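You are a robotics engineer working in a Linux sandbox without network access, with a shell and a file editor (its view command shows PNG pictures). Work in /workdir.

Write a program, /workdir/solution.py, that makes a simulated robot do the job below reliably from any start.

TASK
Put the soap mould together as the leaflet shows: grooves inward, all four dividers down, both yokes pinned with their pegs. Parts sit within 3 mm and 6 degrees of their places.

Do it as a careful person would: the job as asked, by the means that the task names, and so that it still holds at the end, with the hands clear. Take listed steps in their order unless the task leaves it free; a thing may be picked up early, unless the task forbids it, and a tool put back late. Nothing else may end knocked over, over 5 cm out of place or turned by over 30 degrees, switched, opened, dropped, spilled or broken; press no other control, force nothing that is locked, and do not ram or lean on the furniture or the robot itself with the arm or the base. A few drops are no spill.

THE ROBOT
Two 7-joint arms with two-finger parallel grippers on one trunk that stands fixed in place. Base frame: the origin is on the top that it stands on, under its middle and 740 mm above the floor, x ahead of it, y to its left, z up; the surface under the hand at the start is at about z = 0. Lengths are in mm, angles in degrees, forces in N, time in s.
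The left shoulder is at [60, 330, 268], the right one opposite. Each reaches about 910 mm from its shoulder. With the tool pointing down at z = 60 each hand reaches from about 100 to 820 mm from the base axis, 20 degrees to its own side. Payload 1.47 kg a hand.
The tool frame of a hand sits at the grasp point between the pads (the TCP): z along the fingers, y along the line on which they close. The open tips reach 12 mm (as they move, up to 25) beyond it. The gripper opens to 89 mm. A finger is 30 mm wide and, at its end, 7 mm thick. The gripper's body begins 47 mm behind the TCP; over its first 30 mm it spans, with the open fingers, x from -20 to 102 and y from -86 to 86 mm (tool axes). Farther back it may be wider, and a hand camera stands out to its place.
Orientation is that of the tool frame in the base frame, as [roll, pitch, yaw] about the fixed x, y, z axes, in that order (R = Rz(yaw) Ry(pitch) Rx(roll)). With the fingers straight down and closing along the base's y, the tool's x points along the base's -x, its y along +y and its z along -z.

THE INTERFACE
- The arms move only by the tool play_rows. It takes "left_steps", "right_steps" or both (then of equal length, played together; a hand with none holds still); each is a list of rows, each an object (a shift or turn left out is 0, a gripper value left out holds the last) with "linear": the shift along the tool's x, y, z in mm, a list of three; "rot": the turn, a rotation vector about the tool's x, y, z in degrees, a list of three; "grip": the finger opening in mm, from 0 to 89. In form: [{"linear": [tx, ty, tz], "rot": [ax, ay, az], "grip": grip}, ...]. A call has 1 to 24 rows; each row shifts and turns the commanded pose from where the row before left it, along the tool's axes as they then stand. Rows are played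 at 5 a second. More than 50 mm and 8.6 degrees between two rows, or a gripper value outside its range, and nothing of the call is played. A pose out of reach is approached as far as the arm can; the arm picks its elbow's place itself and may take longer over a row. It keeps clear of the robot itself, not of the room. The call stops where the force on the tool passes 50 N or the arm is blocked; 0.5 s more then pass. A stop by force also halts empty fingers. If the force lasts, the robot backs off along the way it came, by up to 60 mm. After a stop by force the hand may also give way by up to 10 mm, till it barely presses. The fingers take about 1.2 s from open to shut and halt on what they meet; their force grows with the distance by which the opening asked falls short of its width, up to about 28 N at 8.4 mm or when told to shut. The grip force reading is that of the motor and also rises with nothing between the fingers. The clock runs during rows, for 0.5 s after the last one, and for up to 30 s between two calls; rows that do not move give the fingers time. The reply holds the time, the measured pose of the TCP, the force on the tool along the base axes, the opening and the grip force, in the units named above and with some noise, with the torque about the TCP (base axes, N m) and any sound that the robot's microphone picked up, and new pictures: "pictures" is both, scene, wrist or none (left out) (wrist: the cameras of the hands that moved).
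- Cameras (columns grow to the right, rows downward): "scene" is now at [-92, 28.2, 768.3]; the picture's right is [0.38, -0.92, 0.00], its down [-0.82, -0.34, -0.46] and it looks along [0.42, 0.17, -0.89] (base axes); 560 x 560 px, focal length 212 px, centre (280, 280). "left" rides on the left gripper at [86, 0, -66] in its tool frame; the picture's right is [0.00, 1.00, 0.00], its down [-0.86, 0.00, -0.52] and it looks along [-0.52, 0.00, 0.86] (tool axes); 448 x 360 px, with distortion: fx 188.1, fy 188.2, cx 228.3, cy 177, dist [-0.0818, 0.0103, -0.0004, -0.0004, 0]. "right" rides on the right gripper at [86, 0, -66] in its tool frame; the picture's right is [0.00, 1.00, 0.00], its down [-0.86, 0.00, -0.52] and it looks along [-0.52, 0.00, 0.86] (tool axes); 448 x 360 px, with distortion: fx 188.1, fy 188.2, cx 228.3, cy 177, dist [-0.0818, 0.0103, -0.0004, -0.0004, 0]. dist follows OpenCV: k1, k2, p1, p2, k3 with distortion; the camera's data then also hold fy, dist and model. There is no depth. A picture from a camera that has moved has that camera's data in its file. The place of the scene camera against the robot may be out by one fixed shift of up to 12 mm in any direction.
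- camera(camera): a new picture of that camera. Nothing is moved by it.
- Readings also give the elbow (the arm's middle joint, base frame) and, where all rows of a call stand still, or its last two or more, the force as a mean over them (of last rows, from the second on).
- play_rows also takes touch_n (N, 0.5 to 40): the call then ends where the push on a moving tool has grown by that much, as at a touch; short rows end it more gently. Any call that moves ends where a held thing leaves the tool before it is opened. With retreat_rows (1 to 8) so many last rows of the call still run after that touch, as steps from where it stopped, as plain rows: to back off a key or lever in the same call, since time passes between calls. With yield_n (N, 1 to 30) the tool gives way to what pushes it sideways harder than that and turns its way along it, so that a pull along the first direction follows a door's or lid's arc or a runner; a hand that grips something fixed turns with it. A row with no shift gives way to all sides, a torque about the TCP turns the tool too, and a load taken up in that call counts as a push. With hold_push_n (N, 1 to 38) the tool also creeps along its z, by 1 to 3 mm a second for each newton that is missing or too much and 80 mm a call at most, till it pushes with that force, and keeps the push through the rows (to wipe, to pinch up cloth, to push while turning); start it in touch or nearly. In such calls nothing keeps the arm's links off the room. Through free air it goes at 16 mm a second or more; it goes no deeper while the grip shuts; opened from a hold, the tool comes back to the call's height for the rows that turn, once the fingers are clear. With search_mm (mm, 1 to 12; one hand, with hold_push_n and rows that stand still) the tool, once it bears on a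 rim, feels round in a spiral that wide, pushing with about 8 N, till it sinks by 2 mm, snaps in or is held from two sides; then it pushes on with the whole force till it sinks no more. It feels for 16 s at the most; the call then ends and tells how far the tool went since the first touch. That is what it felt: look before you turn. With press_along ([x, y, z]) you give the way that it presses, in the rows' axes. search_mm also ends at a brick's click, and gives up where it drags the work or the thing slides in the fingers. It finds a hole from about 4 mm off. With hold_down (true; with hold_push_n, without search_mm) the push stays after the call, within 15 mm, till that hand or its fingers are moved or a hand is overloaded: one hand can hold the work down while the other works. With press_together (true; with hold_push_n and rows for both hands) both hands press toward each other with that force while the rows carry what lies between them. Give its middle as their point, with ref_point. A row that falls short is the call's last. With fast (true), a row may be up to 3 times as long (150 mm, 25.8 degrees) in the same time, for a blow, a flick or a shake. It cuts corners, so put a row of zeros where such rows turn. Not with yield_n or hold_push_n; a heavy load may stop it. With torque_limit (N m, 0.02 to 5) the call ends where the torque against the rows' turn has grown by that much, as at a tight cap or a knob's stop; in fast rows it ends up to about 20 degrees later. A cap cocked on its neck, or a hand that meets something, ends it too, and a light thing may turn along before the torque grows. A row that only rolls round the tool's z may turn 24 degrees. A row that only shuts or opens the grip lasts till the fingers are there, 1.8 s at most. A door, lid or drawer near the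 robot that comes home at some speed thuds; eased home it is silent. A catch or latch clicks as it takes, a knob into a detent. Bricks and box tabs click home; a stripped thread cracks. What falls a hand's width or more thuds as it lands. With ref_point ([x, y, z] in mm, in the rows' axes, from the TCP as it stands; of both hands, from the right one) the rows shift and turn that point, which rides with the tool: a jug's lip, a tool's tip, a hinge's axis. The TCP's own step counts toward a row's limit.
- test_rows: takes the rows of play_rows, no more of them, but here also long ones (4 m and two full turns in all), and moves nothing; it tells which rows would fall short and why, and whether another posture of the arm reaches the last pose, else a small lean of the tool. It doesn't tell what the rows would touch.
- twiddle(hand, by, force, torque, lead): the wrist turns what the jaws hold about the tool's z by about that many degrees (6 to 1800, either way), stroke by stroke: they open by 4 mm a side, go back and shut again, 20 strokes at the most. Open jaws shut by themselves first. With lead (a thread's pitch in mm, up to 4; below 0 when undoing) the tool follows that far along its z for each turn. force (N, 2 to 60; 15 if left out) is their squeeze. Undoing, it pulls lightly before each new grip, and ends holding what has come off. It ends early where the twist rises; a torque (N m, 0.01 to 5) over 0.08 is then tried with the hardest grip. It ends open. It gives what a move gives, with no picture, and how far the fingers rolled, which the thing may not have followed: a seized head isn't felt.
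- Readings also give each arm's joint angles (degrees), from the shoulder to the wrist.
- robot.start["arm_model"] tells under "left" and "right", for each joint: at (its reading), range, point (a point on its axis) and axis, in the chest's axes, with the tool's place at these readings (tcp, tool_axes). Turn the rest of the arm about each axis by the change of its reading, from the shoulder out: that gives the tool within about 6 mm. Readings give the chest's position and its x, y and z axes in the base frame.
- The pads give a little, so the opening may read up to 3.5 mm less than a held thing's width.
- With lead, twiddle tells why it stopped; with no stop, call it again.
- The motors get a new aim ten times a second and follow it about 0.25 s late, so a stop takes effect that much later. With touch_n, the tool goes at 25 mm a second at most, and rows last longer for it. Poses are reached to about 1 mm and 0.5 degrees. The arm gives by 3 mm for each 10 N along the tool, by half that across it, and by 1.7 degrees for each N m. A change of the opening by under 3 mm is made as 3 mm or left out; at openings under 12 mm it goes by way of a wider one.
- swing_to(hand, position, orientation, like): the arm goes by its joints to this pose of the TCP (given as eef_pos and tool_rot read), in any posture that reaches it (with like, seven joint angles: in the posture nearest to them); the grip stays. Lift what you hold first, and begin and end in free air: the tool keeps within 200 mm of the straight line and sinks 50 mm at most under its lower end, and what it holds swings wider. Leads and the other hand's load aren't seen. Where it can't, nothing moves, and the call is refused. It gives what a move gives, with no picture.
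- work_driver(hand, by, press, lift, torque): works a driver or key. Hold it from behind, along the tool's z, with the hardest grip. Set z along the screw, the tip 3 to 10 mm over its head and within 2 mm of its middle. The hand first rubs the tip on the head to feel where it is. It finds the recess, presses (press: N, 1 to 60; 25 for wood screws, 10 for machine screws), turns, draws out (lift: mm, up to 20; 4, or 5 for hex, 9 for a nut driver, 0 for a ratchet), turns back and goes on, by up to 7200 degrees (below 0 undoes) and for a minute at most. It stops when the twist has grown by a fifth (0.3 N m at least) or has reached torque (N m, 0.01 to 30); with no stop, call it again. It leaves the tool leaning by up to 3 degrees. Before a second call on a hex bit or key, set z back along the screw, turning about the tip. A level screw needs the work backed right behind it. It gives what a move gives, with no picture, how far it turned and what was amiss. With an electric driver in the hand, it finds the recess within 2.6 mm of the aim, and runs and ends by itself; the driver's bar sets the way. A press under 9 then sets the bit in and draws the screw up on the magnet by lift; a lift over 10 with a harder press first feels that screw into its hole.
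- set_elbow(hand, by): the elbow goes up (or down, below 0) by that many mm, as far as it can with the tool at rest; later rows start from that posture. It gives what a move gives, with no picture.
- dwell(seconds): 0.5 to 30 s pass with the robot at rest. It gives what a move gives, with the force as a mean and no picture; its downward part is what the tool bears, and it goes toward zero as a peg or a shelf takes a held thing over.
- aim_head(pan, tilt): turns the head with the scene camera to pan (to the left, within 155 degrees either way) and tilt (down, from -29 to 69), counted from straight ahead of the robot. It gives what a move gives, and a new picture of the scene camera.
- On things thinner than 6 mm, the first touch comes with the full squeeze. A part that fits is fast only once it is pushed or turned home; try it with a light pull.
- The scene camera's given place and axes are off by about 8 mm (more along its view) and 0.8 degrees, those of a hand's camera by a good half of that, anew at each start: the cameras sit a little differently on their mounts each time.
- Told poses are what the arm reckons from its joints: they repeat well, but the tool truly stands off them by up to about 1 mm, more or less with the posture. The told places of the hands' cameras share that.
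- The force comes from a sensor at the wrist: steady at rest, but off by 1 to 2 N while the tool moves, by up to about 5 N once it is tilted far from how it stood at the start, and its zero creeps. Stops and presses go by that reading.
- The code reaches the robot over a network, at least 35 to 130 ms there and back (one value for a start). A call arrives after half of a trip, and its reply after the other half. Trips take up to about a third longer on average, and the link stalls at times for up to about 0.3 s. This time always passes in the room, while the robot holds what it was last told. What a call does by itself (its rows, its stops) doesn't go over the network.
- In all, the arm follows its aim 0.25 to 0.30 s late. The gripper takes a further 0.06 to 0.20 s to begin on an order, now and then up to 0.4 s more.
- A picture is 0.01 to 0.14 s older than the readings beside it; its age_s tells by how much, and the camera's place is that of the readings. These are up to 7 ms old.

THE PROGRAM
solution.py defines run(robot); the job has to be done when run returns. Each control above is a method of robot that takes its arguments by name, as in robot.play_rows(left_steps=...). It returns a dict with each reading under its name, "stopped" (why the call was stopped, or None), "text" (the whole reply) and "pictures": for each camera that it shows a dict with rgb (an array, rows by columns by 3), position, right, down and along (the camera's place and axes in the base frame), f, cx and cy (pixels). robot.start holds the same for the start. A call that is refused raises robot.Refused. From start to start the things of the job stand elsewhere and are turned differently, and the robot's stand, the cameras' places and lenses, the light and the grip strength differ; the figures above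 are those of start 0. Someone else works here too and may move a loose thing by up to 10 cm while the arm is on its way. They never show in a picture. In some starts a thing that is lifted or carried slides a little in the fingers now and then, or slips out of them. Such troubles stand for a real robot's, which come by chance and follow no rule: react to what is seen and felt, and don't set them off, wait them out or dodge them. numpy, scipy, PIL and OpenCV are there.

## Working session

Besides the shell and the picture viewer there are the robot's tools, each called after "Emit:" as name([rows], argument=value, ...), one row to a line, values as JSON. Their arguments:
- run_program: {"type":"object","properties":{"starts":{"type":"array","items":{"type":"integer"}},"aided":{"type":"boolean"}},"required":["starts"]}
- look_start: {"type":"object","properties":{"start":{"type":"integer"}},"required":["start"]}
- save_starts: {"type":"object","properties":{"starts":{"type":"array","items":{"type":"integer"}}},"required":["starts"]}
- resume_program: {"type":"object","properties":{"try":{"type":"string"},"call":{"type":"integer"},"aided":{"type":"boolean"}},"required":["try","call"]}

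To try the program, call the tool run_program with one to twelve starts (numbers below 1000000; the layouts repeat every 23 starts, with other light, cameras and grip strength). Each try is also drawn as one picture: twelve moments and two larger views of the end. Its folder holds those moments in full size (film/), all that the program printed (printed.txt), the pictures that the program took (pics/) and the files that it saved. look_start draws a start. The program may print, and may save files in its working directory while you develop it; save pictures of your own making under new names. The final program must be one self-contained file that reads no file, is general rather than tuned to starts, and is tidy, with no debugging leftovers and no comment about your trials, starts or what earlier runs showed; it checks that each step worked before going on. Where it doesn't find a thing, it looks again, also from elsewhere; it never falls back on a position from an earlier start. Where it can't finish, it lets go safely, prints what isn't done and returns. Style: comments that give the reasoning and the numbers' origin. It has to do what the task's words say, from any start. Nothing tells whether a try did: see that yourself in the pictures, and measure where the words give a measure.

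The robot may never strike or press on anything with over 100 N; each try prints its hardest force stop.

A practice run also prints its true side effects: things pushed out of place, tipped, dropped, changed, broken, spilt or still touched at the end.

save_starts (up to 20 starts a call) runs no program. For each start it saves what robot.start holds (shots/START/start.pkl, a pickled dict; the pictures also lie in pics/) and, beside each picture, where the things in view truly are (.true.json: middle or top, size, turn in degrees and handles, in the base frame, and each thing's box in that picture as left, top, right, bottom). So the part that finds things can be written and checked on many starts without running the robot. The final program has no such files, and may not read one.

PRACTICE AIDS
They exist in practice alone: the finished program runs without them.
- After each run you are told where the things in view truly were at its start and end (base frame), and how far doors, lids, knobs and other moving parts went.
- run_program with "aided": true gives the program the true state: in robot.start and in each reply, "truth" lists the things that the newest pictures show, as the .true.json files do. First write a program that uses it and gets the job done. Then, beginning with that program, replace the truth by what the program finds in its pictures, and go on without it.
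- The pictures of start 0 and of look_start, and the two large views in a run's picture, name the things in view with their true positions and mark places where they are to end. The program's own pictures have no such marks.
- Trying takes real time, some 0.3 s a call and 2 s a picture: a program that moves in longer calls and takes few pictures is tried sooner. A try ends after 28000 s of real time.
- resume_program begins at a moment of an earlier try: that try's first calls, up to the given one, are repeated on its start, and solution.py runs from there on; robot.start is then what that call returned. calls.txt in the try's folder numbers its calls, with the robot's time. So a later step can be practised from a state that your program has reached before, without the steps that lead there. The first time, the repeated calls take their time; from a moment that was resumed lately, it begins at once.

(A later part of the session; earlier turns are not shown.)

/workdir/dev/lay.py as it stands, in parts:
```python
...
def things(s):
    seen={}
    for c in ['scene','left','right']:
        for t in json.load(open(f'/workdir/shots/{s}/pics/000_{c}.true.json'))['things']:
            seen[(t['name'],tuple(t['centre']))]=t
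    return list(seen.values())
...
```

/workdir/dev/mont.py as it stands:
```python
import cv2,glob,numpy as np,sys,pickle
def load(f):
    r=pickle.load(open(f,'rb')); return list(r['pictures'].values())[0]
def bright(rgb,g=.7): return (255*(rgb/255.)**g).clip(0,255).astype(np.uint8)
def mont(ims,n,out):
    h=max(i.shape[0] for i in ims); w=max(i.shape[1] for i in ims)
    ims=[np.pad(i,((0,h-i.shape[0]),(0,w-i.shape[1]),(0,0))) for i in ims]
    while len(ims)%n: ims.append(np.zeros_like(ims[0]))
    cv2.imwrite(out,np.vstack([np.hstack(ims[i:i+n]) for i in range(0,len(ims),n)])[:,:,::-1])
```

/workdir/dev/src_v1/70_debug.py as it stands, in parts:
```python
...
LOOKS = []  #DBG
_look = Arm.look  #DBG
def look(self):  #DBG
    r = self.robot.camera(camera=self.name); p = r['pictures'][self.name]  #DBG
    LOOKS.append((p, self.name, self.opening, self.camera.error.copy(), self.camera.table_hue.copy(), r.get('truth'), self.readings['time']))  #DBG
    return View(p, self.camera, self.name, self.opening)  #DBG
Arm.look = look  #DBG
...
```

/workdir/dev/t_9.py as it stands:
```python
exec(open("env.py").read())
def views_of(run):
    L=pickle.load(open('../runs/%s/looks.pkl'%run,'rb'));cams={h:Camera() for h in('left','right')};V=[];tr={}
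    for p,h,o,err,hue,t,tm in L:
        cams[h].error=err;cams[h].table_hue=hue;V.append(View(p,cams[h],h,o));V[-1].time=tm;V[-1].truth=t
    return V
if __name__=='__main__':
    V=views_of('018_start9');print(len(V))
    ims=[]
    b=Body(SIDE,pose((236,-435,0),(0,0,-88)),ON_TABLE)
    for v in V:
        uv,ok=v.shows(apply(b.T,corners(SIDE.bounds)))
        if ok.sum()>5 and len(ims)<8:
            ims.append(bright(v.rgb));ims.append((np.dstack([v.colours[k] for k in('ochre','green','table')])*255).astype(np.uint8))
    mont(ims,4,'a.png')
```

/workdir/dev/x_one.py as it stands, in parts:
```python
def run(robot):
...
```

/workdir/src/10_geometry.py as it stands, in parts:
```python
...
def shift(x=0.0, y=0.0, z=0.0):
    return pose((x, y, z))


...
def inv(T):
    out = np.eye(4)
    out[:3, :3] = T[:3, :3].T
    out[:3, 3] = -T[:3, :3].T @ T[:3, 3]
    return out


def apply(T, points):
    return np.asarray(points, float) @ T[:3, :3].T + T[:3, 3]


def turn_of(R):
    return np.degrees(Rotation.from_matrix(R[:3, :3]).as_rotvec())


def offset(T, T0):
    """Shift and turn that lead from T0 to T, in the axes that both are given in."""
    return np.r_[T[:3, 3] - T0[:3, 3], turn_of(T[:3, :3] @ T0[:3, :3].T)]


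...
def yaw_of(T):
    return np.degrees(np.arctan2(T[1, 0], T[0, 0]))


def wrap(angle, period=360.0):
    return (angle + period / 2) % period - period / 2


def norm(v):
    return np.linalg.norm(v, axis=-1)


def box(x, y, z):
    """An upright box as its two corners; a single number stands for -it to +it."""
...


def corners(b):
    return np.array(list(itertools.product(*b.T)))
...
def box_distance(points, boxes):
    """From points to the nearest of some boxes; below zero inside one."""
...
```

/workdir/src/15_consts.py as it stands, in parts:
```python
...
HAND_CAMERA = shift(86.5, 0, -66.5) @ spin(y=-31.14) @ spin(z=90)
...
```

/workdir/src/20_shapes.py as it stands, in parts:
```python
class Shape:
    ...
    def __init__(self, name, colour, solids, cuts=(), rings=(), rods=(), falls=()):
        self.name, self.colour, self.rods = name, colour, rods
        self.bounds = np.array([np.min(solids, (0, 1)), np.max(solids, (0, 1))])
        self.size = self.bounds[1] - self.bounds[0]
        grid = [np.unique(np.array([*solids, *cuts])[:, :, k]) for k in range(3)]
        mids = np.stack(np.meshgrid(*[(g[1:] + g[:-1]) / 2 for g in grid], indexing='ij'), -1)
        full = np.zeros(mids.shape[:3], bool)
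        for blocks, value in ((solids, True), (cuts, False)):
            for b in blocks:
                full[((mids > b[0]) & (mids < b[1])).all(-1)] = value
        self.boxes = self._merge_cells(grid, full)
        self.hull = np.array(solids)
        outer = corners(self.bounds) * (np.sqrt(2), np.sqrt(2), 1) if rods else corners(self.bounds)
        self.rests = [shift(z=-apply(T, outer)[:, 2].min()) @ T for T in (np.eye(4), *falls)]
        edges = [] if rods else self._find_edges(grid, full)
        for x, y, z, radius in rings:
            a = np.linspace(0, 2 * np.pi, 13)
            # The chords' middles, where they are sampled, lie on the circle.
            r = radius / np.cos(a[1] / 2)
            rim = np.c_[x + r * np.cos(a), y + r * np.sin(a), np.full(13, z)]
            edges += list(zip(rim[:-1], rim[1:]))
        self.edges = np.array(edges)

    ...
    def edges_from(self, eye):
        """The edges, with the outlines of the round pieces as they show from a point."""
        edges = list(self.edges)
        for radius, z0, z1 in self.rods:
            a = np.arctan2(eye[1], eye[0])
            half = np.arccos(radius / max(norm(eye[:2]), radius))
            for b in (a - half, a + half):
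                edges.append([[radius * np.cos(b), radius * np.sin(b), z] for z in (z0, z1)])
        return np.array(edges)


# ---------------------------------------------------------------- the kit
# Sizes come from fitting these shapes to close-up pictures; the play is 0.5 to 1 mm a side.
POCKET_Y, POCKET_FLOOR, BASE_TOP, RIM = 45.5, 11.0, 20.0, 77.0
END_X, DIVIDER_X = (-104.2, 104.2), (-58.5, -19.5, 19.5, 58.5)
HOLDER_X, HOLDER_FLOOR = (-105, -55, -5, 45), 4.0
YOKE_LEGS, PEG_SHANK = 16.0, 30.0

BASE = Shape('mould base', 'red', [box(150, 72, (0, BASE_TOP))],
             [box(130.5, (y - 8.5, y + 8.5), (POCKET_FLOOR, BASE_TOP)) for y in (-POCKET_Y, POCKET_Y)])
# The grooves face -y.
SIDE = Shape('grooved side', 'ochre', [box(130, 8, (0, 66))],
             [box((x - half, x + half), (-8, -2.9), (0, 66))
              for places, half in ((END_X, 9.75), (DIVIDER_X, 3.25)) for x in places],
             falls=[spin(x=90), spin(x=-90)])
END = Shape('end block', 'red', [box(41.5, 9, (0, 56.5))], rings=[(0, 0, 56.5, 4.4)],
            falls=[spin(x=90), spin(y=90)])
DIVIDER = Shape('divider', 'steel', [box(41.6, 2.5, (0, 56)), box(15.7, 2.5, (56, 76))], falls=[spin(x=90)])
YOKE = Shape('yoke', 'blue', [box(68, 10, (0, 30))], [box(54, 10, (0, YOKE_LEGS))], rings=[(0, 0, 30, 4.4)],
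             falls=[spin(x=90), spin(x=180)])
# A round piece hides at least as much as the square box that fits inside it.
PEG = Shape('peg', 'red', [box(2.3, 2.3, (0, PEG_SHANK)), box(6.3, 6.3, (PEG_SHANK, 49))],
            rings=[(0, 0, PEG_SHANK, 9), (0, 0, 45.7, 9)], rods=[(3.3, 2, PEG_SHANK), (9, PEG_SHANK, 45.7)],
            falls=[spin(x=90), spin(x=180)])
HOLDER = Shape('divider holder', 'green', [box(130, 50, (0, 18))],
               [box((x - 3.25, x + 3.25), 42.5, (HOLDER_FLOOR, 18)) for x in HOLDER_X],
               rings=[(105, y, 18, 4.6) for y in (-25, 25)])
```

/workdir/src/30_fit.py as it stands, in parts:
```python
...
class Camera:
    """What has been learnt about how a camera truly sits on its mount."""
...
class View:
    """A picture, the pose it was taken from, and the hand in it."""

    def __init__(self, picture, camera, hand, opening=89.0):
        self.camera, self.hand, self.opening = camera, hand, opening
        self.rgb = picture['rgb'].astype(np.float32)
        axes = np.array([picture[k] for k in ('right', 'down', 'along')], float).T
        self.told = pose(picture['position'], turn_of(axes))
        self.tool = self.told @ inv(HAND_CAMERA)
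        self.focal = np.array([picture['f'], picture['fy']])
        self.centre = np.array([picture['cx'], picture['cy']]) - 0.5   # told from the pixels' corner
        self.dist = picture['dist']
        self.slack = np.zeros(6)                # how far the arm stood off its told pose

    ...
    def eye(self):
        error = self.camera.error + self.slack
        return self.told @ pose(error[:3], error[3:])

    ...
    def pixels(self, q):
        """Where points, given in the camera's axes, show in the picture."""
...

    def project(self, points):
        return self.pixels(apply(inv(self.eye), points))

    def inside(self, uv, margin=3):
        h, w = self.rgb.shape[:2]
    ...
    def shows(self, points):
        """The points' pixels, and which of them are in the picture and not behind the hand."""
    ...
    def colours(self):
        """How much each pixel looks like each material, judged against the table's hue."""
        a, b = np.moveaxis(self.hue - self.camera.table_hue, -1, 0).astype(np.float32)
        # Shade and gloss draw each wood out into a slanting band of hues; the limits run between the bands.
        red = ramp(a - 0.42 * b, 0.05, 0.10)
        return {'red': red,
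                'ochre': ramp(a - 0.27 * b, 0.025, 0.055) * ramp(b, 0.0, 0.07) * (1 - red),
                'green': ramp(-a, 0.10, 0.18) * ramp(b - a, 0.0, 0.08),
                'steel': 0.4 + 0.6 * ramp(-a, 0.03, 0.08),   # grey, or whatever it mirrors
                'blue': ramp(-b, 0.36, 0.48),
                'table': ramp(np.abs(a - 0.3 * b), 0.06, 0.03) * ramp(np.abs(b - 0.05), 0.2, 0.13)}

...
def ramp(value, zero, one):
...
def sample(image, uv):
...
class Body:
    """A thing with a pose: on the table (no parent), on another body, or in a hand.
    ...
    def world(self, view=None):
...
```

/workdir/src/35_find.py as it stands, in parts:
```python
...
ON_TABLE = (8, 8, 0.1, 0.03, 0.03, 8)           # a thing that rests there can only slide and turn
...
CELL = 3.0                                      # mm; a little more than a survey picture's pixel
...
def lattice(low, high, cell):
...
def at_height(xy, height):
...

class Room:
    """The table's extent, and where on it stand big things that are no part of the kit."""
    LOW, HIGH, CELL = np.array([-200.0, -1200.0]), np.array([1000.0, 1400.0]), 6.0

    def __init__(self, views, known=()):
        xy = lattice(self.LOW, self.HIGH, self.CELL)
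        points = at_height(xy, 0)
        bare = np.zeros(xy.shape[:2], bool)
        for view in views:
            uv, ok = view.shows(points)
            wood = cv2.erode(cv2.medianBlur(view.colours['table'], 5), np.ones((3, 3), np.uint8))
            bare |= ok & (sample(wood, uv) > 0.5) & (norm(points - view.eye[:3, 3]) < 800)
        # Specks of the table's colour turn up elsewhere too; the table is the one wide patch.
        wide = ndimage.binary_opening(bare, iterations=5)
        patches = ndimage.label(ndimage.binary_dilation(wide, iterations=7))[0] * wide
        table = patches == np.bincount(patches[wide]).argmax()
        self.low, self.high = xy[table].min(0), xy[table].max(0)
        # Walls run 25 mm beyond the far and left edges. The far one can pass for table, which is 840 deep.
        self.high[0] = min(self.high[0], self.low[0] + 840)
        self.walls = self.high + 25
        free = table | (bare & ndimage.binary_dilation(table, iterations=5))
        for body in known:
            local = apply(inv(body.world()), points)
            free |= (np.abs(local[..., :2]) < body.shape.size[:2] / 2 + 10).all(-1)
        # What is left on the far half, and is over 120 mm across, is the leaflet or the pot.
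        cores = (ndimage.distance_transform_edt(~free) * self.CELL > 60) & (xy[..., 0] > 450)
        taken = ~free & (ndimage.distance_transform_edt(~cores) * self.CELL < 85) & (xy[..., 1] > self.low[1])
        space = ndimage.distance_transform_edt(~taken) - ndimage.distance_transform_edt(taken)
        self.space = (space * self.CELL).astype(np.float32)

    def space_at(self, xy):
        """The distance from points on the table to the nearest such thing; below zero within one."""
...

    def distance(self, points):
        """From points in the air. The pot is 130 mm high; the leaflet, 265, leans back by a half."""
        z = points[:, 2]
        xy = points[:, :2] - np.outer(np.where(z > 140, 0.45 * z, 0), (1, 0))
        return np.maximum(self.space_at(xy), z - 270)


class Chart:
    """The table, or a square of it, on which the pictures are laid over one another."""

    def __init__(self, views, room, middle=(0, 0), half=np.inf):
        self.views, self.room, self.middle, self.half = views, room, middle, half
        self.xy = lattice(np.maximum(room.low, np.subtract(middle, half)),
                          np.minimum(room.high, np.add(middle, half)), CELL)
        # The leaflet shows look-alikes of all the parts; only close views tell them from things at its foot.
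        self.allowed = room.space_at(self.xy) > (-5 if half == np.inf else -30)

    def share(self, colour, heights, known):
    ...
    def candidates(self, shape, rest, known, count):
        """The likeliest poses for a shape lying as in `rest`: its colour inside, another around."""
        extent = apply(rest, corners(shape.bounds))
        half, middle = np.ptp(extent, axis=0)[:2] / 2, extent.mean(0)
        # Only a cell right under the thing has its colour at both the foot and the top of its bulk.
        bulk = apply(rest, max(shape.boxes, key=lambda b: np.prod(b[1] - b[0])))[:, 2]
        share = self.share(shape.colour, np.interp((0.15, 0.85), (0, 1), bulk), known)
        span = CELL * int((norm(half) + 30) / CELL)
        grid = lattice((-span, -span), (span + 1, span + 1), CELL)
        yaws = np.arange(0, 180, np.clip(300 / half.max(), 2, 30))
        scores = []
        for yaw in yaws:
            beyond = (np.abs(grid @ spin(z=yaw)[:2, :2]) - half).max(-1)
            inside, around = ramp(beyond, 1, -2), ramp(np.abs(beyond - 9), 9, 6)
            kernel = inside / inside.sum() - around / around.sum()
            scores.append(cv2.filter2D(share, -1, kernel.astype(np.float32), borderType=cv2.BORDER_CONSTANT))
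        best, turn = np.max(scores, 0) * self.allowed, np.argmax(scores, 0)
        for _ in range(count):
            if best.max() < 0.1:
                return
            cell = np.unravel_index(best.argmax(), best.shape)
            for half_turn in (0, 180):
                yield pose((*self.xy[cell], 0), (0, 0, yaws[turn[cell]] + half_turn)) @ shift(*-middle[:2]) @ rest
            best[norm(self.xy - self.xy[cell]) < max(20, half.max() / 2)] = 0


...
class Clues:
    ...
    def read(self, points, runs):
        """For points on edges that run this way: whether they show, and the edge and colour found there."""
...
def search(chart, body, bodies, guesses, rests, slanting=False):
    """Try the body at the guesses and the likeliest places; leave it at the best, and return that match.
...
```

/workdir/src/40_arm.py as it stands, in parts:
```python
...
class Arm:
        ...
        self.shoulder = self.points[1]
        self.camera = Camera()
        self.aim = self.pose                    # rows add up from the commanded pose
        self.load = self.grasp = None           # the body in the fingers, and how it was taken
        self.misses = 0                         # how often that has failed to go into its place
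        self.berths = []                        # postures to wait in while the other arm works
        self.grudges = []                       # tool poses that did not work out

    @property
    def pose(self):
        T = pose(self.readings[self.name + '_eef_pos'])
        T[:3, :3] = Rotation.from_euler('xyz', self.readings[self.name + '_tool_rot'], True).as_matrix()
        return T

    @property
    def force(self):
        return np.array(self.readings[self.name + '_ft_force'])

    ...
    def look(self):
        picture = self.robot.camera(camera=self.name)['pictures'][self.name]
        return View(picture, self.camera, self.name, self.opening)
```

```bash
cd /workdir/dev && cat > t_m.py <<'E'
exec(open("env.py").read())
for s in range(0,26,2):
    st=pickle.load(open(f'../shots/{s}/start.pkl','rb'));o=[]
    for h in('left','right'):
        p=st['pictures'][h];T=pose(st[h+'_eef_pos']);T[:3,:3]=Rotation.from_euler('xyz',st[h+'_tool_rot'],True).as_matrix()
        C=pose(p['position'],turn_of(np.array([p[k] for k in('right','down','along')]).T))
        o.append(offset(inv(T)@C,HAND_CAMERA))
    print(s,*o)
E
python t_m.py; cat t_hand2.py | head -40; cat ../shots/3/pics/000_scene.true.json | python -c "
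import json,sys
for t in json.load(sys.stdin)['things']:
    if t['name'] in('leaflet','soap pot'): print(t)"
```

```text
0 [ 0.8  -0.12 -0.1  -0.02  0.    0.07] [-0.38 -0.37 -0.15 -0.07 -0.02  0.05]
2 [-0.6  -0.3   0.    0.09 -0.09 -0.01] [-0.1   0.35 -0.3   0.08 -0.09  0.01]
4 [ 0.9   0.48  0.5  -0.06 -0.04  0.09] [ 0.8  -0.75  0.1  -0.03 -0.05  0.  ]
6 [-0.72  0.53 -0.05  0.03  0.1   0.07] [ 1.    0.4  -0.4   0.02  0.05  0.07]
8 [-0.3  -0.61  0.1   0.02  0.01  0.02] [-0.4   0.88 -0.1  -0.05 -0.    0.06]
10 [-0.8  -0.6   0.2  -0.05 -0.09  0.01] [-0.11  1.05 -0.35 -0.03 -0.09 -0.04]
12 [-1.6   0.7   1.7  -0.03  0.02  0.03] [ 0.8   0.1  -0.1  -0.01  0.01 -0.  ]
14 [ 0.9   0.1   0.   -0.08 -0.03  0.03] [-0.3  -0.8  -0.1  -0.03  0.    0.02]
16 [ 0.6   0.3   0.   -0.02  0.03  0.05] [ 0.2  -0.6   0.    0.03  0.    0.12]
18 [-0.4   0.25  0.2  -0.05 -0.02 -0.03] [ 0.6   0.2  -0.3  -0.08 -0.02  0.07]
20 [ 0.5   0.3   0.1  -0.07  0.04 -0.01] [ 0.02 -0.72 -0.65 -0.1   0.03  0.02]
22 [ 0.9  -0.1  -0.2   0.03 -0.04  0.04] [-0.5  -0.3  -0.5   0.01 -0.02  0.05]
24 [ 0.62 -0.38  0.35  0.03  0.   -0.07] [-1.   -0.2  -0.3   0.01  0.05 -0.06]
exec(open("t_find.py").read().split("def one")[0])
import re
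rows=[]
for run in sys.argv[1:]:
    V=views_of(run);txt=open('../runs/%s/log.txt'%run).read().split('\n@')[1:]
    for a,b in zip(txt,txt[1:]):
        if "'insert'" not in a or a.count(' regard')<2: continue
        t0,t=float(a.split()[0]),float(b.split()[0]);j0=state('../runs/%s/s%06.1f.pkl'%(run,t0))
        arm=[x for x in j0.arms if x.load][0];part=arm.load
        reg=[np.array(x.split(),float) for x in re.findall(r'regard \S+ \[(.*)\]',a)]
        vs=[x for x in V if t0<x.time<=t+.05][:2];s='';big=False
        for v,r in zip(vs,reg):
            T=v.tool@part.parent;c=part.shape.bounds.mean(0)
            tr=min((x for x in v.truth if SH.get(x['name']) is part.shape),key=lambda x:norm(x['centre']-apply(T,c)))
            d=apply(inv(T),tr['centre'])-c;s+=' | true %s t%d est %s'%(d.round(1),tr['tilt'],r[:3].round(1));big|=d[2]<-2 or abs(d[0])>1.6
        if big and arm.misses==0: print(run[9:],t0,part.shape.name[-4:],'toolz',inv(part.parent)[:3,2].round(2)[[0]],re.sub(' +',' ',s))
{'name': 'leaflet', 'centre': [619.0, 178.0, 133.0], 'size': [420.0, 193.0, 265.0], 'yaw': -92.0, 'tilt': 0, 'foot_top_z': [0.0, 265.0], 'box': [236, 112, 365, 230]}
{'name': 'soap pot', 'centre': [630.0, 590.0, 65.0], 'size': [281.0, 190.0, 130.0], 'yaw': -82.0, 'tilt': 0, 'foot_top_z': [0.0, 130.0], 'box': [184, 130, 229, 159]}
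```

```bash
cd /workdir/dev && ls ../runs | tr '\n' ' '; cat mont.py; cat > t_fur.py <<'E'
exec(open("t_9.py").read().split("if __name__")[0])
V=views_of(sys.argv[1]);ims=[]
T={t['name']:t for v in V[:12] for t in v.truth if t['name'] in('leaflet','soap pot')};print(T)
for k in map(int,sys.argv[2:]):
    v=V[k];im=cv2.resize(bright(v.rgb),None,fx=2,fy=2,interpolation=cv2.INTER_CUBIC)
    for n,t in T.items():
        P=pose((*t['centre'][:2],0),(0,0,t['yaw']));s=np.array(t['size'])/2
        pts=np.r_[corners(box(s[0],s[1],(0,2*s[2]))),[(s[0],0,2*s[2]),(-s[0],0,2*s[2])]]
        for p in v.project(apply(P,pts)): cv2.circle(im,tuple(np.clip(p*2+.5,-99,2000).astype(int).tolist()),3,(255,0,0),-1)
    ims.append(im)
mont(ims,2,'a.png')
E
python t_fur.py 023_start19 0 1 4 5
```

```text
002_start1 004_start1 005_start1 006_start1 007_start12 007_start17 008_start0 008_start1 008_start10 008_start2 008_start20 008_start3 008_start4 008_start5 008_start6 008_start7 008_start8 008_start9 009_start0 010_start0 011_start3 011_start8 012_start3 013_start3 013_start8 014_start3 015_start1 015_start5 015_start8 016_start11 016_start13 016_start14 016_start15 016_start16 016_start18 016_start19 016_start21 016_start22 017_start11 017_start13 018_start0 018_start10 018_start12 018_start14 018_start15 018_start2 018_start4 018_start5 018_start7 018_start9 019_start0 020_start12 021_start16 021_start19 021_start21 021_start9 022_start3 022_start6 023_start0 023_start1 023_start10 023_start11 023_start13 023_start16 023_start18 023_start19 023_start20 023_start22 023_start7 023_start9 024_start10 import cv2,glob,numpy as np,sys,pickle
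def load(f):
    r=pickle.load(open(f,'rb')); return list(r['pictures'].values())[0]
def bright(rgb,g=.7): return (255*(rgb/255.)**g).clip(0,255).astype(np.uint8)
def mont(ims,n,out):
    h=max(i.shape[0] for i in ims); w=max(i.shape[1] for i in ims)
    ims=[np.pad(i,((0,h-i.shape[0]),(0,w-i.shape[1]),(0,0))) for i in ims]
    while len(ims)%n: ims.append(np.zeros_like(ims[0]))
    cv2.imwrite(out,np.vstack([np.hstack(ims[i:i+n]) for i in range(0,len(ims),n)])[:,:,::-1])
{'soap pot': {'name': 'soap pot', 'centre': [630.0, 390.0, 65.0], 'size': [281.0, 190.0, 130.0], 'yaw': -82.0, 'tilt': 0, 'foot_top_z': [0.0, 130.0]}, 'leaflet': {'name': 'leaflet', 'centre': [609.0, -139.0, 133.0], 'size': [420.0, 193.0, 265.0], 'yaw': -93.0, 'tilt': 0, 'foot_top_z': [0.0, 265.0]}}
```

View /workdir/dev/a.png

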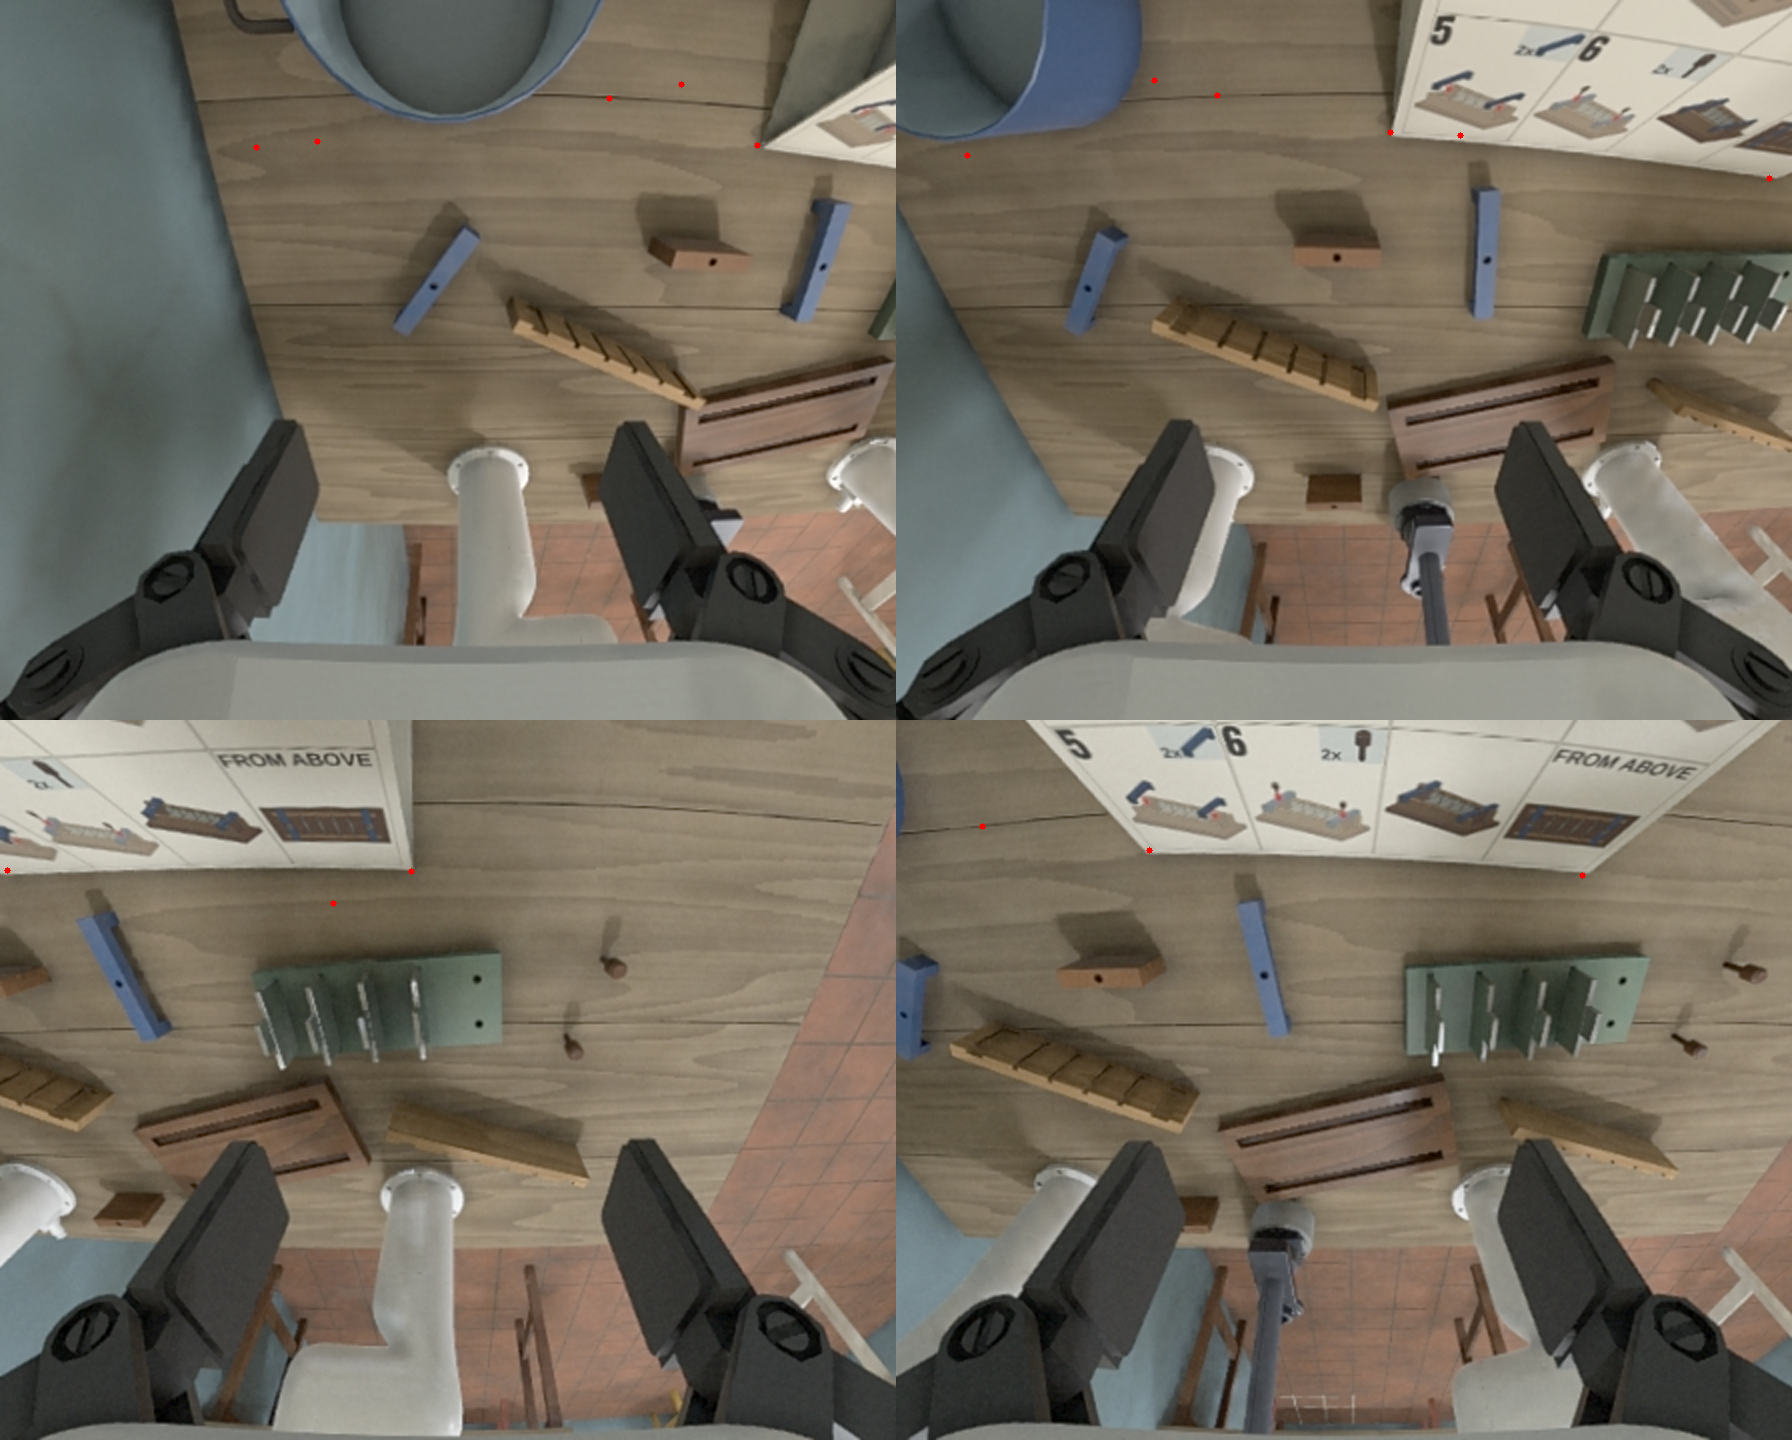

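```bash
cd /workdir/dev && cat > t_fur2.py <<'E'
exec(open("t_9.py").read().split("if __name__")[0])
from lay import things
ims=[]
for s in (19,3,7,12):
    p=pickle.load(open(f'../shots/{s}/start.pkl','rb'))['pictures']['scene']
    R=np.array([p[k] for k in('right','down','along')])
    im=cv2.resize(bright(p['rgb']),None,fx=4,fy=4,interpolation=cv2.INTER_CUBIC);U=[]
    for t in things(s):
      if t['name'] in('leaflet','soap pot'):
        P=pose((*t['centre'][:2],0),(0,0,t['yaw']));s=np.array(t['size'])/2
        pts=np.r_[corners(box(s[0],s[1],(0,2*s[2]))),[(s[0],0,2*s[2]),(-s[0],0,2*s[2])]]
        q=(apply(P,pts)-p['position'])@R.T;uv=(q[:,:2]/q[:,2:]*p['f']+(p['cx'],p['cy']))*4;U+=list(uv)
        for u in uv: cv2.circle(im,tuple(u.astype(int).tolist()),3,(255,0,0),-1)
    c=((np.min(U,0)+np.max(U,0))/2).astype(int)
    ims.append(im[max(0,c[1]-300):c[1]+300,max(0,c[0]-450):c[0]+450])
mont(ims,2,'a.png')
E
python t_fur2.py
```

```text
(no output)
```

View /workdir/dev/a.png

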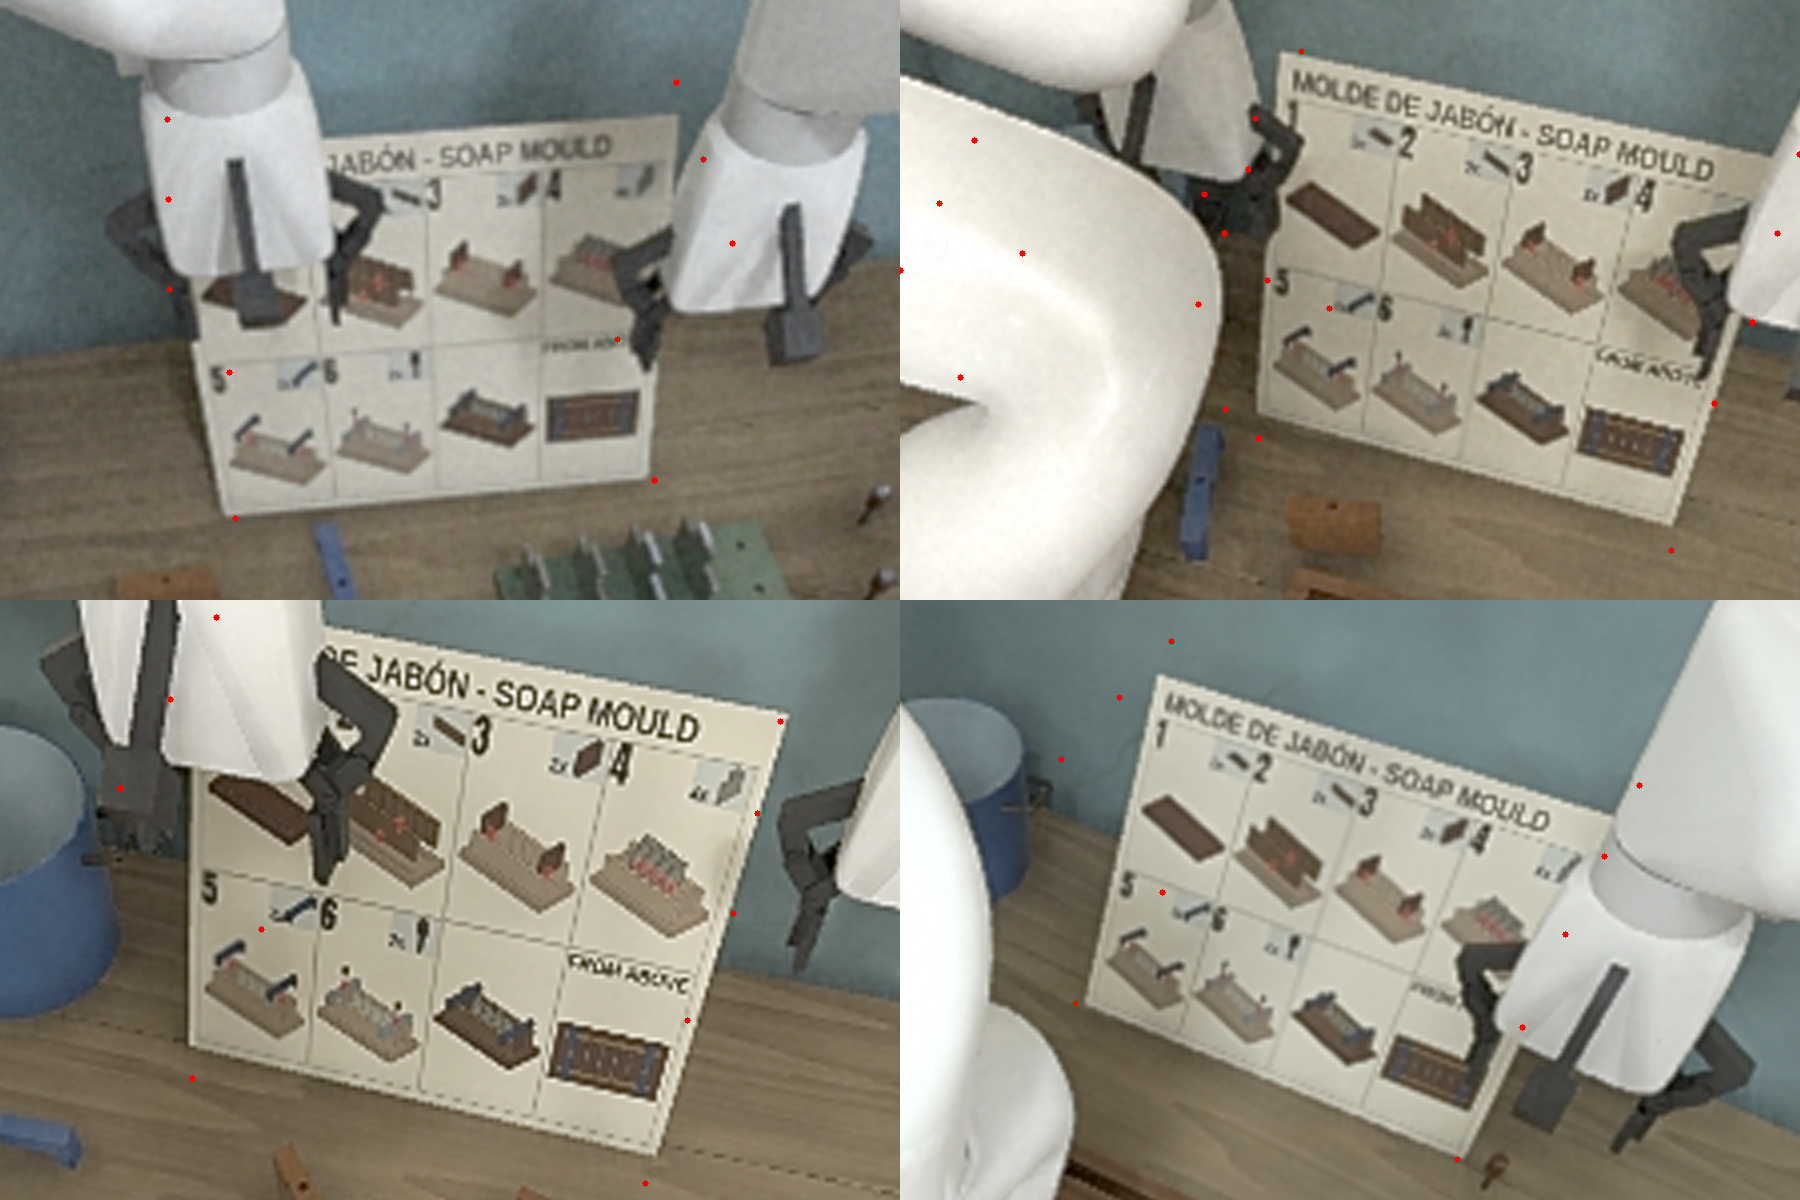

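```bash
cd /workdir && cp -r src dev/src_v2a && python - <<'E'
import re
def sub(f,a,b,n=1):
    s=open('src/'+f).read(); assert s.count(a)>=1,(f,a); assert n is None or s.count(a)==n,(f,a,s.count(a)); open('src/'+f,'w').write(s.replace(a,b))
# --- shapes
sub('20_shapes.py','''            a = np.linspace(0, 2 * np.pi, 13)
''','''            a = np.linspace(0, 2 * np.pi, max(13, round(radius / 3)))
''')
sub('20_shapes.py','np.full(13, z)]','np.full(len(a), z)]')
sub('20_shapes.py','''        return np.array(edges)


# ---------------------------------------------------------------- the kit
''','''        return np.array(edges)

    def distance(self, points):
        return box_distance(points, self.hull)


class Leaflet(Shape):
    """A wedge whose face leans back by 28 degrees. Steps inside it stand for what it hides."""

    def __init__(self):
        super().__init__('leaflet', 'other', [box(210, (0.53 * z - 96, 96 - 0.2 * z), (0, z)) for z in range(1, 266, 33)])
        foot, ridge, heel = ([(x, y, z) for x in (-210, 210)] for y, z in ((-96.5, 0), (44, 265), (96.5, 0)))
        self.edges = np.array([foot, ridge, *zip(foot, ridge), *zip(foot, heel)], float)

    def distance(self, points):
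        face = (0.53 * points[:, 2] - points[:, 1] - 96.5) / np.hypot(1, 0.53)
        return np.maximum(face, box_distance(points, self.bounds[None])) - FURNITURE_MARGIN


class Pot(Shape):
    """A round pot. Its wire handles stand out along the table, but are too thin to be fitted."""

    def __init__(self):
        super().__init__('pot', 'other', [box(x, y, (0, 130)) for x, y in ((86, 36), (66, 66), (36, 86))],
                         rings=[(0, 0, 0, 94), (0, 0, 130, 94)], rods=[(94, 0, 130)])

    def distance(self, points):
        handles = box_distance(points, box(55, 141, (85, 125))[None])
        return np.minimum(handles, np.maximum(norm(points[:, :2]) - 95, points[:, 2] - 130)) - FURNITURE_MARGIN


FURNITURE = LEAFLET, POT = Leaflet(), Pot()
FURNITURE_MARGIN = 5.0                          # these two are placed less finely than the parts

# ---------------------------------------------------------------- the kit
''')
# --- views
sub('30_fit.py','''    def __init__(self, picture, camera, hand, opening=89.0):
        self.camera, self.hand, self.opening = camera, hand, opening
        self.rgb = picture['rgb'].astype(np.float32)
        axes = np.array([picture[k] for k in ('right', 'down', 'along')], float).T
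        self.told = pose(picture['position'], turn_of(axes))
        self.tool = self.told @ inv(HAND_CAMERA)
''','''    def __init__(self, picture, camera, tool, opening):
        self.camera, self.tool, self.opening = camera, tool, opening
        self.rgb = picture['rgb'].astype(np.float32)
''')
sub('30_fit.py','return self.told @ pose(error[:3], error[3:])','return self.tool @ HAND_CAMERA @ pose(error[:3], error[3:])')
sub('30_fit.py','''    def project(self, points):
        return self.pixels(apply(inv(self.eye), points))

''','')
sub('30_fit.py','''        red = ramp(a - 0.42 * b, 0.05, 0.10)
''','''        red = ramp(a - 0.42 * b, 0.05, 0.10)
        table = ramp(np.abs(a - 0.3 * b), 0.06, 0.03) * ramp(np.abs(b - 0.05), 0.2, 0.13)
''')
sub('30_fit.py','''                'table': ramp(np.abs(a - 0.3 * b), 0.06, 0.03) * ramp(np.abs(b - 0.05), 0.2, 0.13)}''',
'''                'table': table, 'other': 1 - table}''')
sub('30_fit.py','''    @property
    def middle(self):''','''    def distance(self, points):
        return self.shape.distance(apply(inv(self.world()), points))

    @property
    def middle(self):''')
sub('40_arm.py','''        picture = self.robot.camera(camera=self.name)['pictures'][self.name]
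        return View(picture, self.camera, self.name, self.opening)''','''        """A picture, placed by the tool's reading, since it is by those readings that the hand is steered."""
        self.readings.update(self.robot.camera(camera=self.name))
        return View(self.readings['pictures'][self.name], self.camera, self.pose, self.opening)''')
sub('70_debug.py','''    r = self.robot.camera(camera=self.name); p = r['pictures'][self.name]  #DBG
    LOOKS.append((p, self.name, self.opening, self.camera.error.copy(), self.camera.table_hue.copy(), r.get('truth'), self.readings['time']))  #DBG
    return View(p, self.camera, self.name, self.opening)  #DBG''','''    t = self.readings['time']; v = _look(self); p = dict(self.readings['pictures'][self.name], tool=v.tool)  #DBG
    LOOKS.append((p, self.name, self.opening, self.camera.error.copy(), self.camera.table_hue.copy(), self.readings.get('truth'), t))  #DBG
    return v  #DBG''')
# --- room
s=open('src/35_find.py').read()
a=s.index('class Room:');b=s.index('class Chart:')
s=s[:a]+'''class Room:
    """The table's extent, and the walls beside it."""

    def __init__(self, views):
        xy = lattice((-200, -1200), (1000, 1400), 6.0)
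        points = at_height(xy, 0)
        bare = np.zeros(xy.shape[:2], bool)
        for view in views:
            uv, ok = view.shows(points)
            wood = cv2.erode(cv2.medianBlur(view.colours['table'], 5), np.ones((3, 3), np.uint8))
            bare |= ok & (sample(wood, uv) > 0.5) & (norm(points - view.eye[:3, 3]) < 800)
        # Specks of the table's colour turn up elsewhere too; the table is the one wide patch.
        wide = ndimage.binary_opening(bare, iterations=5)
        patches = ndimage.label(ndimage.binary_dilation(wide, iterations=7))[0] * wide
        table = patches == np.bincount(patches[wide]).argmax()
        self.low, self.high = xy[table].min(0), xy[table].max(0)
        # Walls run 25 mm beyond the far and left edges. The far one can pass for table, which is 840 deep.
        self.high[0] = min(self.high[0], self.low[0] + 840)
        self.walls = self.high + 25


'''+s[b:]
open('src/35_find.py','w').write(s)
sub('35_find.py','''        # The leaflet shows look-alikes of all the parts; only close views tell them from things at its foot.
        self.allowed = room.space_at(self.xy) > (-5 if half == np.inf else -30)
''','')
sub('35_find.py','np.max(scores, 0) * self.allowed,','np.max(scores, 0),')
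E
grep -n "\.hand\b\|room\.\(space_at\|distance\)\|\.told\b\|\.hull" src/*.py | cut -c1-170
cat > dev/t_9.py <<'E'
exec(open("env.py").read())
View.project=lambda s,p:s.pixels(apply(inv(s.eye),p))
def views_of(run):
    L=pickle.load(open('../runs/%s/looks.pkl'%run,'rb'));cams={h:Camera() for h in('left','right')};V=[];tr={}
    for p,h,o,err,hue,t,tm in L:
        tool=p['tool'] if 'tool' in p else pose(p['position'],turn_of(np.array([p[k] for k in('right','down','along')],float).T))@inv(HAND_CAMERA)
        cams[h].error=err;cams[h].table_hue=hue;V.append(View(p,cams[h],tool,o));V[-1].time=tm;V[-1].truth=t;V[-1].hand=h;V[-1].err=err
    return V
if __name__=='__main__': pass
E
ls runs/*/looks.pkl | cut -d/ -f2 | tr '\n' ' '
```

```text
src/20_shapes.py:21:        self.hull = np.array(solids)
src/20_shapes.py:75:        return box_distance(points, self.hull)
src/35_find.py:201:    feet = np.concatenate([skin(b, 14) for b in shape.hull]).astype(np.float32) - shape.bounds.mean(0)
src/50_bench.py:67:        gaps = [hand[:, 2], self.room.distance(points) - radii,
src/50_bench.py:72:        gaps += [box_distance(apply(inv(b.world()), hand), b.shape.hull) for b in self.resting if b is not without]
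src/50_bench.py:167:        gaps = [self.room.space_at(xy), np.minimum(xy - self.room.low, self.room.high - xy).min(1), norm(xy) - 80]
src/50_bench.py:169:        gaps += [box_distance(apply(inv(b.world()), at_height(xy, 5)), b.shape.hull)
src/55_grasps.py:13:           DIVIDER: [(DIVIDER.hull[0], (0, 1)), (box(15, 2.5, (0, 76)), (2,))],
src/55_grasps.py:48:        if box_distance(camera[None], shape.hull)[0] > 10:
src/55_grasps.py:56:    near = [(inv(b.world()), b.shape.boxes if b is part else b.shape.hull) for b in others
src/65_plan.py:77:                if best.cost < first + 2 or self.room.distance(bulk).min() < 10 or bulk[:, 2].min() < 135:
011_start3 011_start8 013_start3 013_start8 015_start1 015_start5 015_start8 016_start11 016_start13 016_start14 016_start15 016_start16 016_start18 016_start19 016_start21 016_start22 017_start11 017_start13 018_start0 018_start10 018_start12 018_start14 018_start15 018_start2 018_start4 018_start5 018_start7 018_start9 021_start16 021_start19 021_start21 021_start9 022_start3 022_start6 023_start0 023_start1 023_start10 023_start11 023_start13 023_start16 023_start18 023_start19 023_start20 023_start22 023_start7 023_start9 024_start10 
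```

```bash
cd /workdir && cat > dev/ed.py <<'E'
def sub(f,a,b,n=1):
    f='/workdir/src/'+f;s=open(f).read(); assert s.count(a)>=1,(f,a); assert n is None or s.count(a)==n,(f,a,s.count(a)); open(f,'w').write(s.replace(a,b))
def cut(f,a,b,new):
    f='/workdir/src/'+f;s=open(f).read(); i=s.index(a); k=s.index(b,i) if b else len(s); open(f,'w').write(s[:i]+new+s[k:])
E
python - <<'E'
exec(open('dev/ed.py').read())
sub('35_find.py','''        share = self.share(shape.colour, np.interp((0.15, 0.85), (0, 1), bulk), known)
''','''        heights = [3] if shape in FURNITURE else np.interp((0.15, 0.85), (0, 1), bulk)
        share = self.share(shape.colour, heights, known)
''')
sub('35_find.py','np.clip(300 / half.max(), 2, 30))','np.clip(300 / half.max(), 2, 30)) if not shape.rods or rest[2, 2] < 1 else [0]')
E
cat > dev/t_fur.py <<'E'
exec(open("t_9.py").read().split("if __name__")[0])
from lay import things
def one(run):
    V=views_of(run);out=run[4:]+' '
    if len(V)<12 or V[8].hand!='left': return out+'skip'
    for h in('left','right'):
        v=[v for v in V[8:12] if v.hand==h]
        if v: v[0].camera.error=v[0].err
    T={t['name']:t for t in things(int(run.split('start')[1])%23)}
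    B=[Body(s,shift(-999),ON_TABLE) for s in FURNITURE];t0=time.time()
    for n in (8,12):
        room=Room(V[:n]);ch=Chart(V[:n],room)
        for b,name in zip(B,('leaflet','soap pot')):
            m=search(ch,b,B,[b.T],b.shape.rests);t=T.get(name)
            out+=' | %.2f %s'%(m,t and np.r_[b.T[:2,3]-t['centre'][:2],[wrap(yaw_of(b.T)-t['yaw'])]*(name=='leaflet')].round().astype(int))
    return out+' %.0fs'%(time.time()-t0)
if __name__=='__main__':
  from multiprocessing import Pool
  cv2.setNumThreads(0)
  print('\n'.join(Pool(2).map(one,sys.argv[1:],1)))
E
cd dev; OMP_NUM_THREADS=1 python t_fur.py $(cd ../runs; ls -d 023* 022* 018* 021_start21 017*)
```

```text
start11 skip
start13 skip
start0  | 0.56 [-1  1  0] | 0.20 [-300 -534] | 0.59 [-1  1  0] | 0.19 [-300 -526] 5s
start10  | 0.39 [  36    1 -180] | 0.16 None | 0.42 [ 48   1 179] | 0.11 None 5s
start12 skip
start14  | 0.42 [  34   21 -179] | 0.20 None | 0.37 [  34   21 -179] | 0.18 None 4s
start15  | 0.49 [  48    1 -180] | 0.13 None | 0.45 [  48    1 -180] | 0.12 None 5s
start2  | 0.40 [ 4 22  0] | 0.17 None | 0.46 [ 3 10  0] | 0.16 None 4s
start4 skip
start5 skip
start7 skip
start9  | 0.39 [0 2 0] | 0.15 None | 0.48 [0 1 0] | 0.15 None 4s
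start21  | 0.23 [-367  -18    4] | 0.14 [ -607 -1045] | 0.20 [-367  -18    4] | 0.12 [ -609 -1050] 5s
start3  | 0.48 [  45   -2 -180] | 0.20 [-343 -394] | 0.44 [  31   -2 -180] | 0.20 [-345 -393] 5s
start6  | 0.38 [1 1 0] | 0.16 None | 0.33 [1 1 0] | 0.18 None 5s
start0  | 0.56 [-1  1  0] | 0.21 [-303 -528] | 0.60 [-1  1  0] | 0.20 [-302 -528] 6s
start1  | 0.28 [ 39  24 178] | 0.15 None | 0.19 [  41   27 -179] | 0.15 None 5s
start10  | 0.35 [  32   -1 -178] | 0.15 None | 0.38 [  36    1 -180] | 0.11 None 5s
start11  | 0.56 [ 4 -2 -1] | 0.16 None | 0.53 [ 4 -1 -1] | 0.30 None 5s
start13  | 0.50 [-1  1  0] | 0.15 None | 0.50 [-1  1  0] | 0.14 None 5s
start16  | 0.49 [  36    3 -178] | 0.20 None | 0.41 [  37    3 -179] | 0.27 None 5s
start18  | 0.45 [ 26   2 179] | 0.21 [-375 -402] | 0.47 [  37    8 -176] | 0.19 [-375 -402] 5s
start19  | 0.41 [  35    0 -179] | 0.20 None | 0.32 [  35    0 -179] | 0.16 None 5s
start20  | 0.21 [ 42 -40   0] | 0.18 None | 0.56 [1 2 0] | 0.25 None 5s
start22  | 0.46 [-11   0 180] | 0.19 [-464 -553] | 0.44 [-11   0 180] | 0.28 [ 7 -3] 5s
start7  | 0.58 [ 2 -1  0] | 0.15 None | 0.62 [ 2 -1  0] | 0.13 None 5s
start9  | 0.40 [0 2 0] | 0.18 None | 0.49 [0 2 0] | 0.17 None 5s
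```

```bash
cd /workdir/dev; cat > t_fur3.py <<'E'
exec(open("t_9.py").read().split("if __name__")[0])
ims=[]
for run in sys.argv[1:]:
    V=views_of(run)[:12];room=Room(V);ch=Chart(V,room)
    sh=ch.share('other',[3],[]);bl=ch.share('blue',[3],[])
    im=(np.dstack([sh,sh,np.maximum(sh,bl)])*255).astype(np.uint8)[::-1,::-1].copy()
    T={t['name']:t for v in V for t in v.truth if t['name'] in('leaflet','soap pot')};print(run,room.low,room.high,{k:t['centre'] for k,t in T.items()})
    for n,t in T.items():
        P=pose((*t['centre'][:2],0),(0,0,t['yaw']));s=np.array(t['size'])/2
        for p in apply(P,corners(box(s[0],s[1],0))):
            u=(ch.xy[-1,-1]-p[:2])/CELL;cv2.circle(im,(int(u[1]),int(u[0])),2,(255,0,0),-1)
    ims.append(im)
mont(ims,3,'a.png')
E
OMP_NUM_THREADS=1 python t_fur3.py 023_start0 023_start1 023_start19 023_start22 021_start21 022_start3 023_start10 023_start20 023_start18
```

```text
023_start0 [ -74. -504.] [766. 936.] {'leaflet': [599.0, 236.0, 133.0]}
023_start1 [ -80. -756.] [760. 684.] {'soap pot': [630.0, 440.0, 65.0], 'leaflet': [606.0, -106.0, 133.0]}
023_start19 [ -80. -804.] [760. 636.] {'soap pot': [630.0, 390.0, 65.0], 'leaflet': [609.0, -139.0, 133.0]}
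023_start22 [ -80. -654.] [760. 780.] {'soap pot': [630.0, 540.0, 65.0], 'leaflet': [629.0, 63.0, 133.0]}
021_start21 [ -80. -510.] [760. 936.] {'leaflet': [625.0, 193.0, 133.0]}
022_start3 [ -80. -606.] [760. 834.] {'leaflet': [619.0, 178.0, 133.0], 'soap pot': [630.0, 590.0, 65.0]}
023_start10 [ -74. -804.] [766. 636.] {'soap pot': [630.0, 390.0, 65.0], 'leaflet': [625.0, -146.0, 133.0]}
023_start20 [ -74. -702.] [766. 738.] {'soap pot': [630.0, 490.0, 65.0], 'leaflet': [601.0, 90.0, 133.0]}
023_start18 [ -80. -510.] [760. 936.] {'leaflet': [627.0, 276.0, 133.0]}
```

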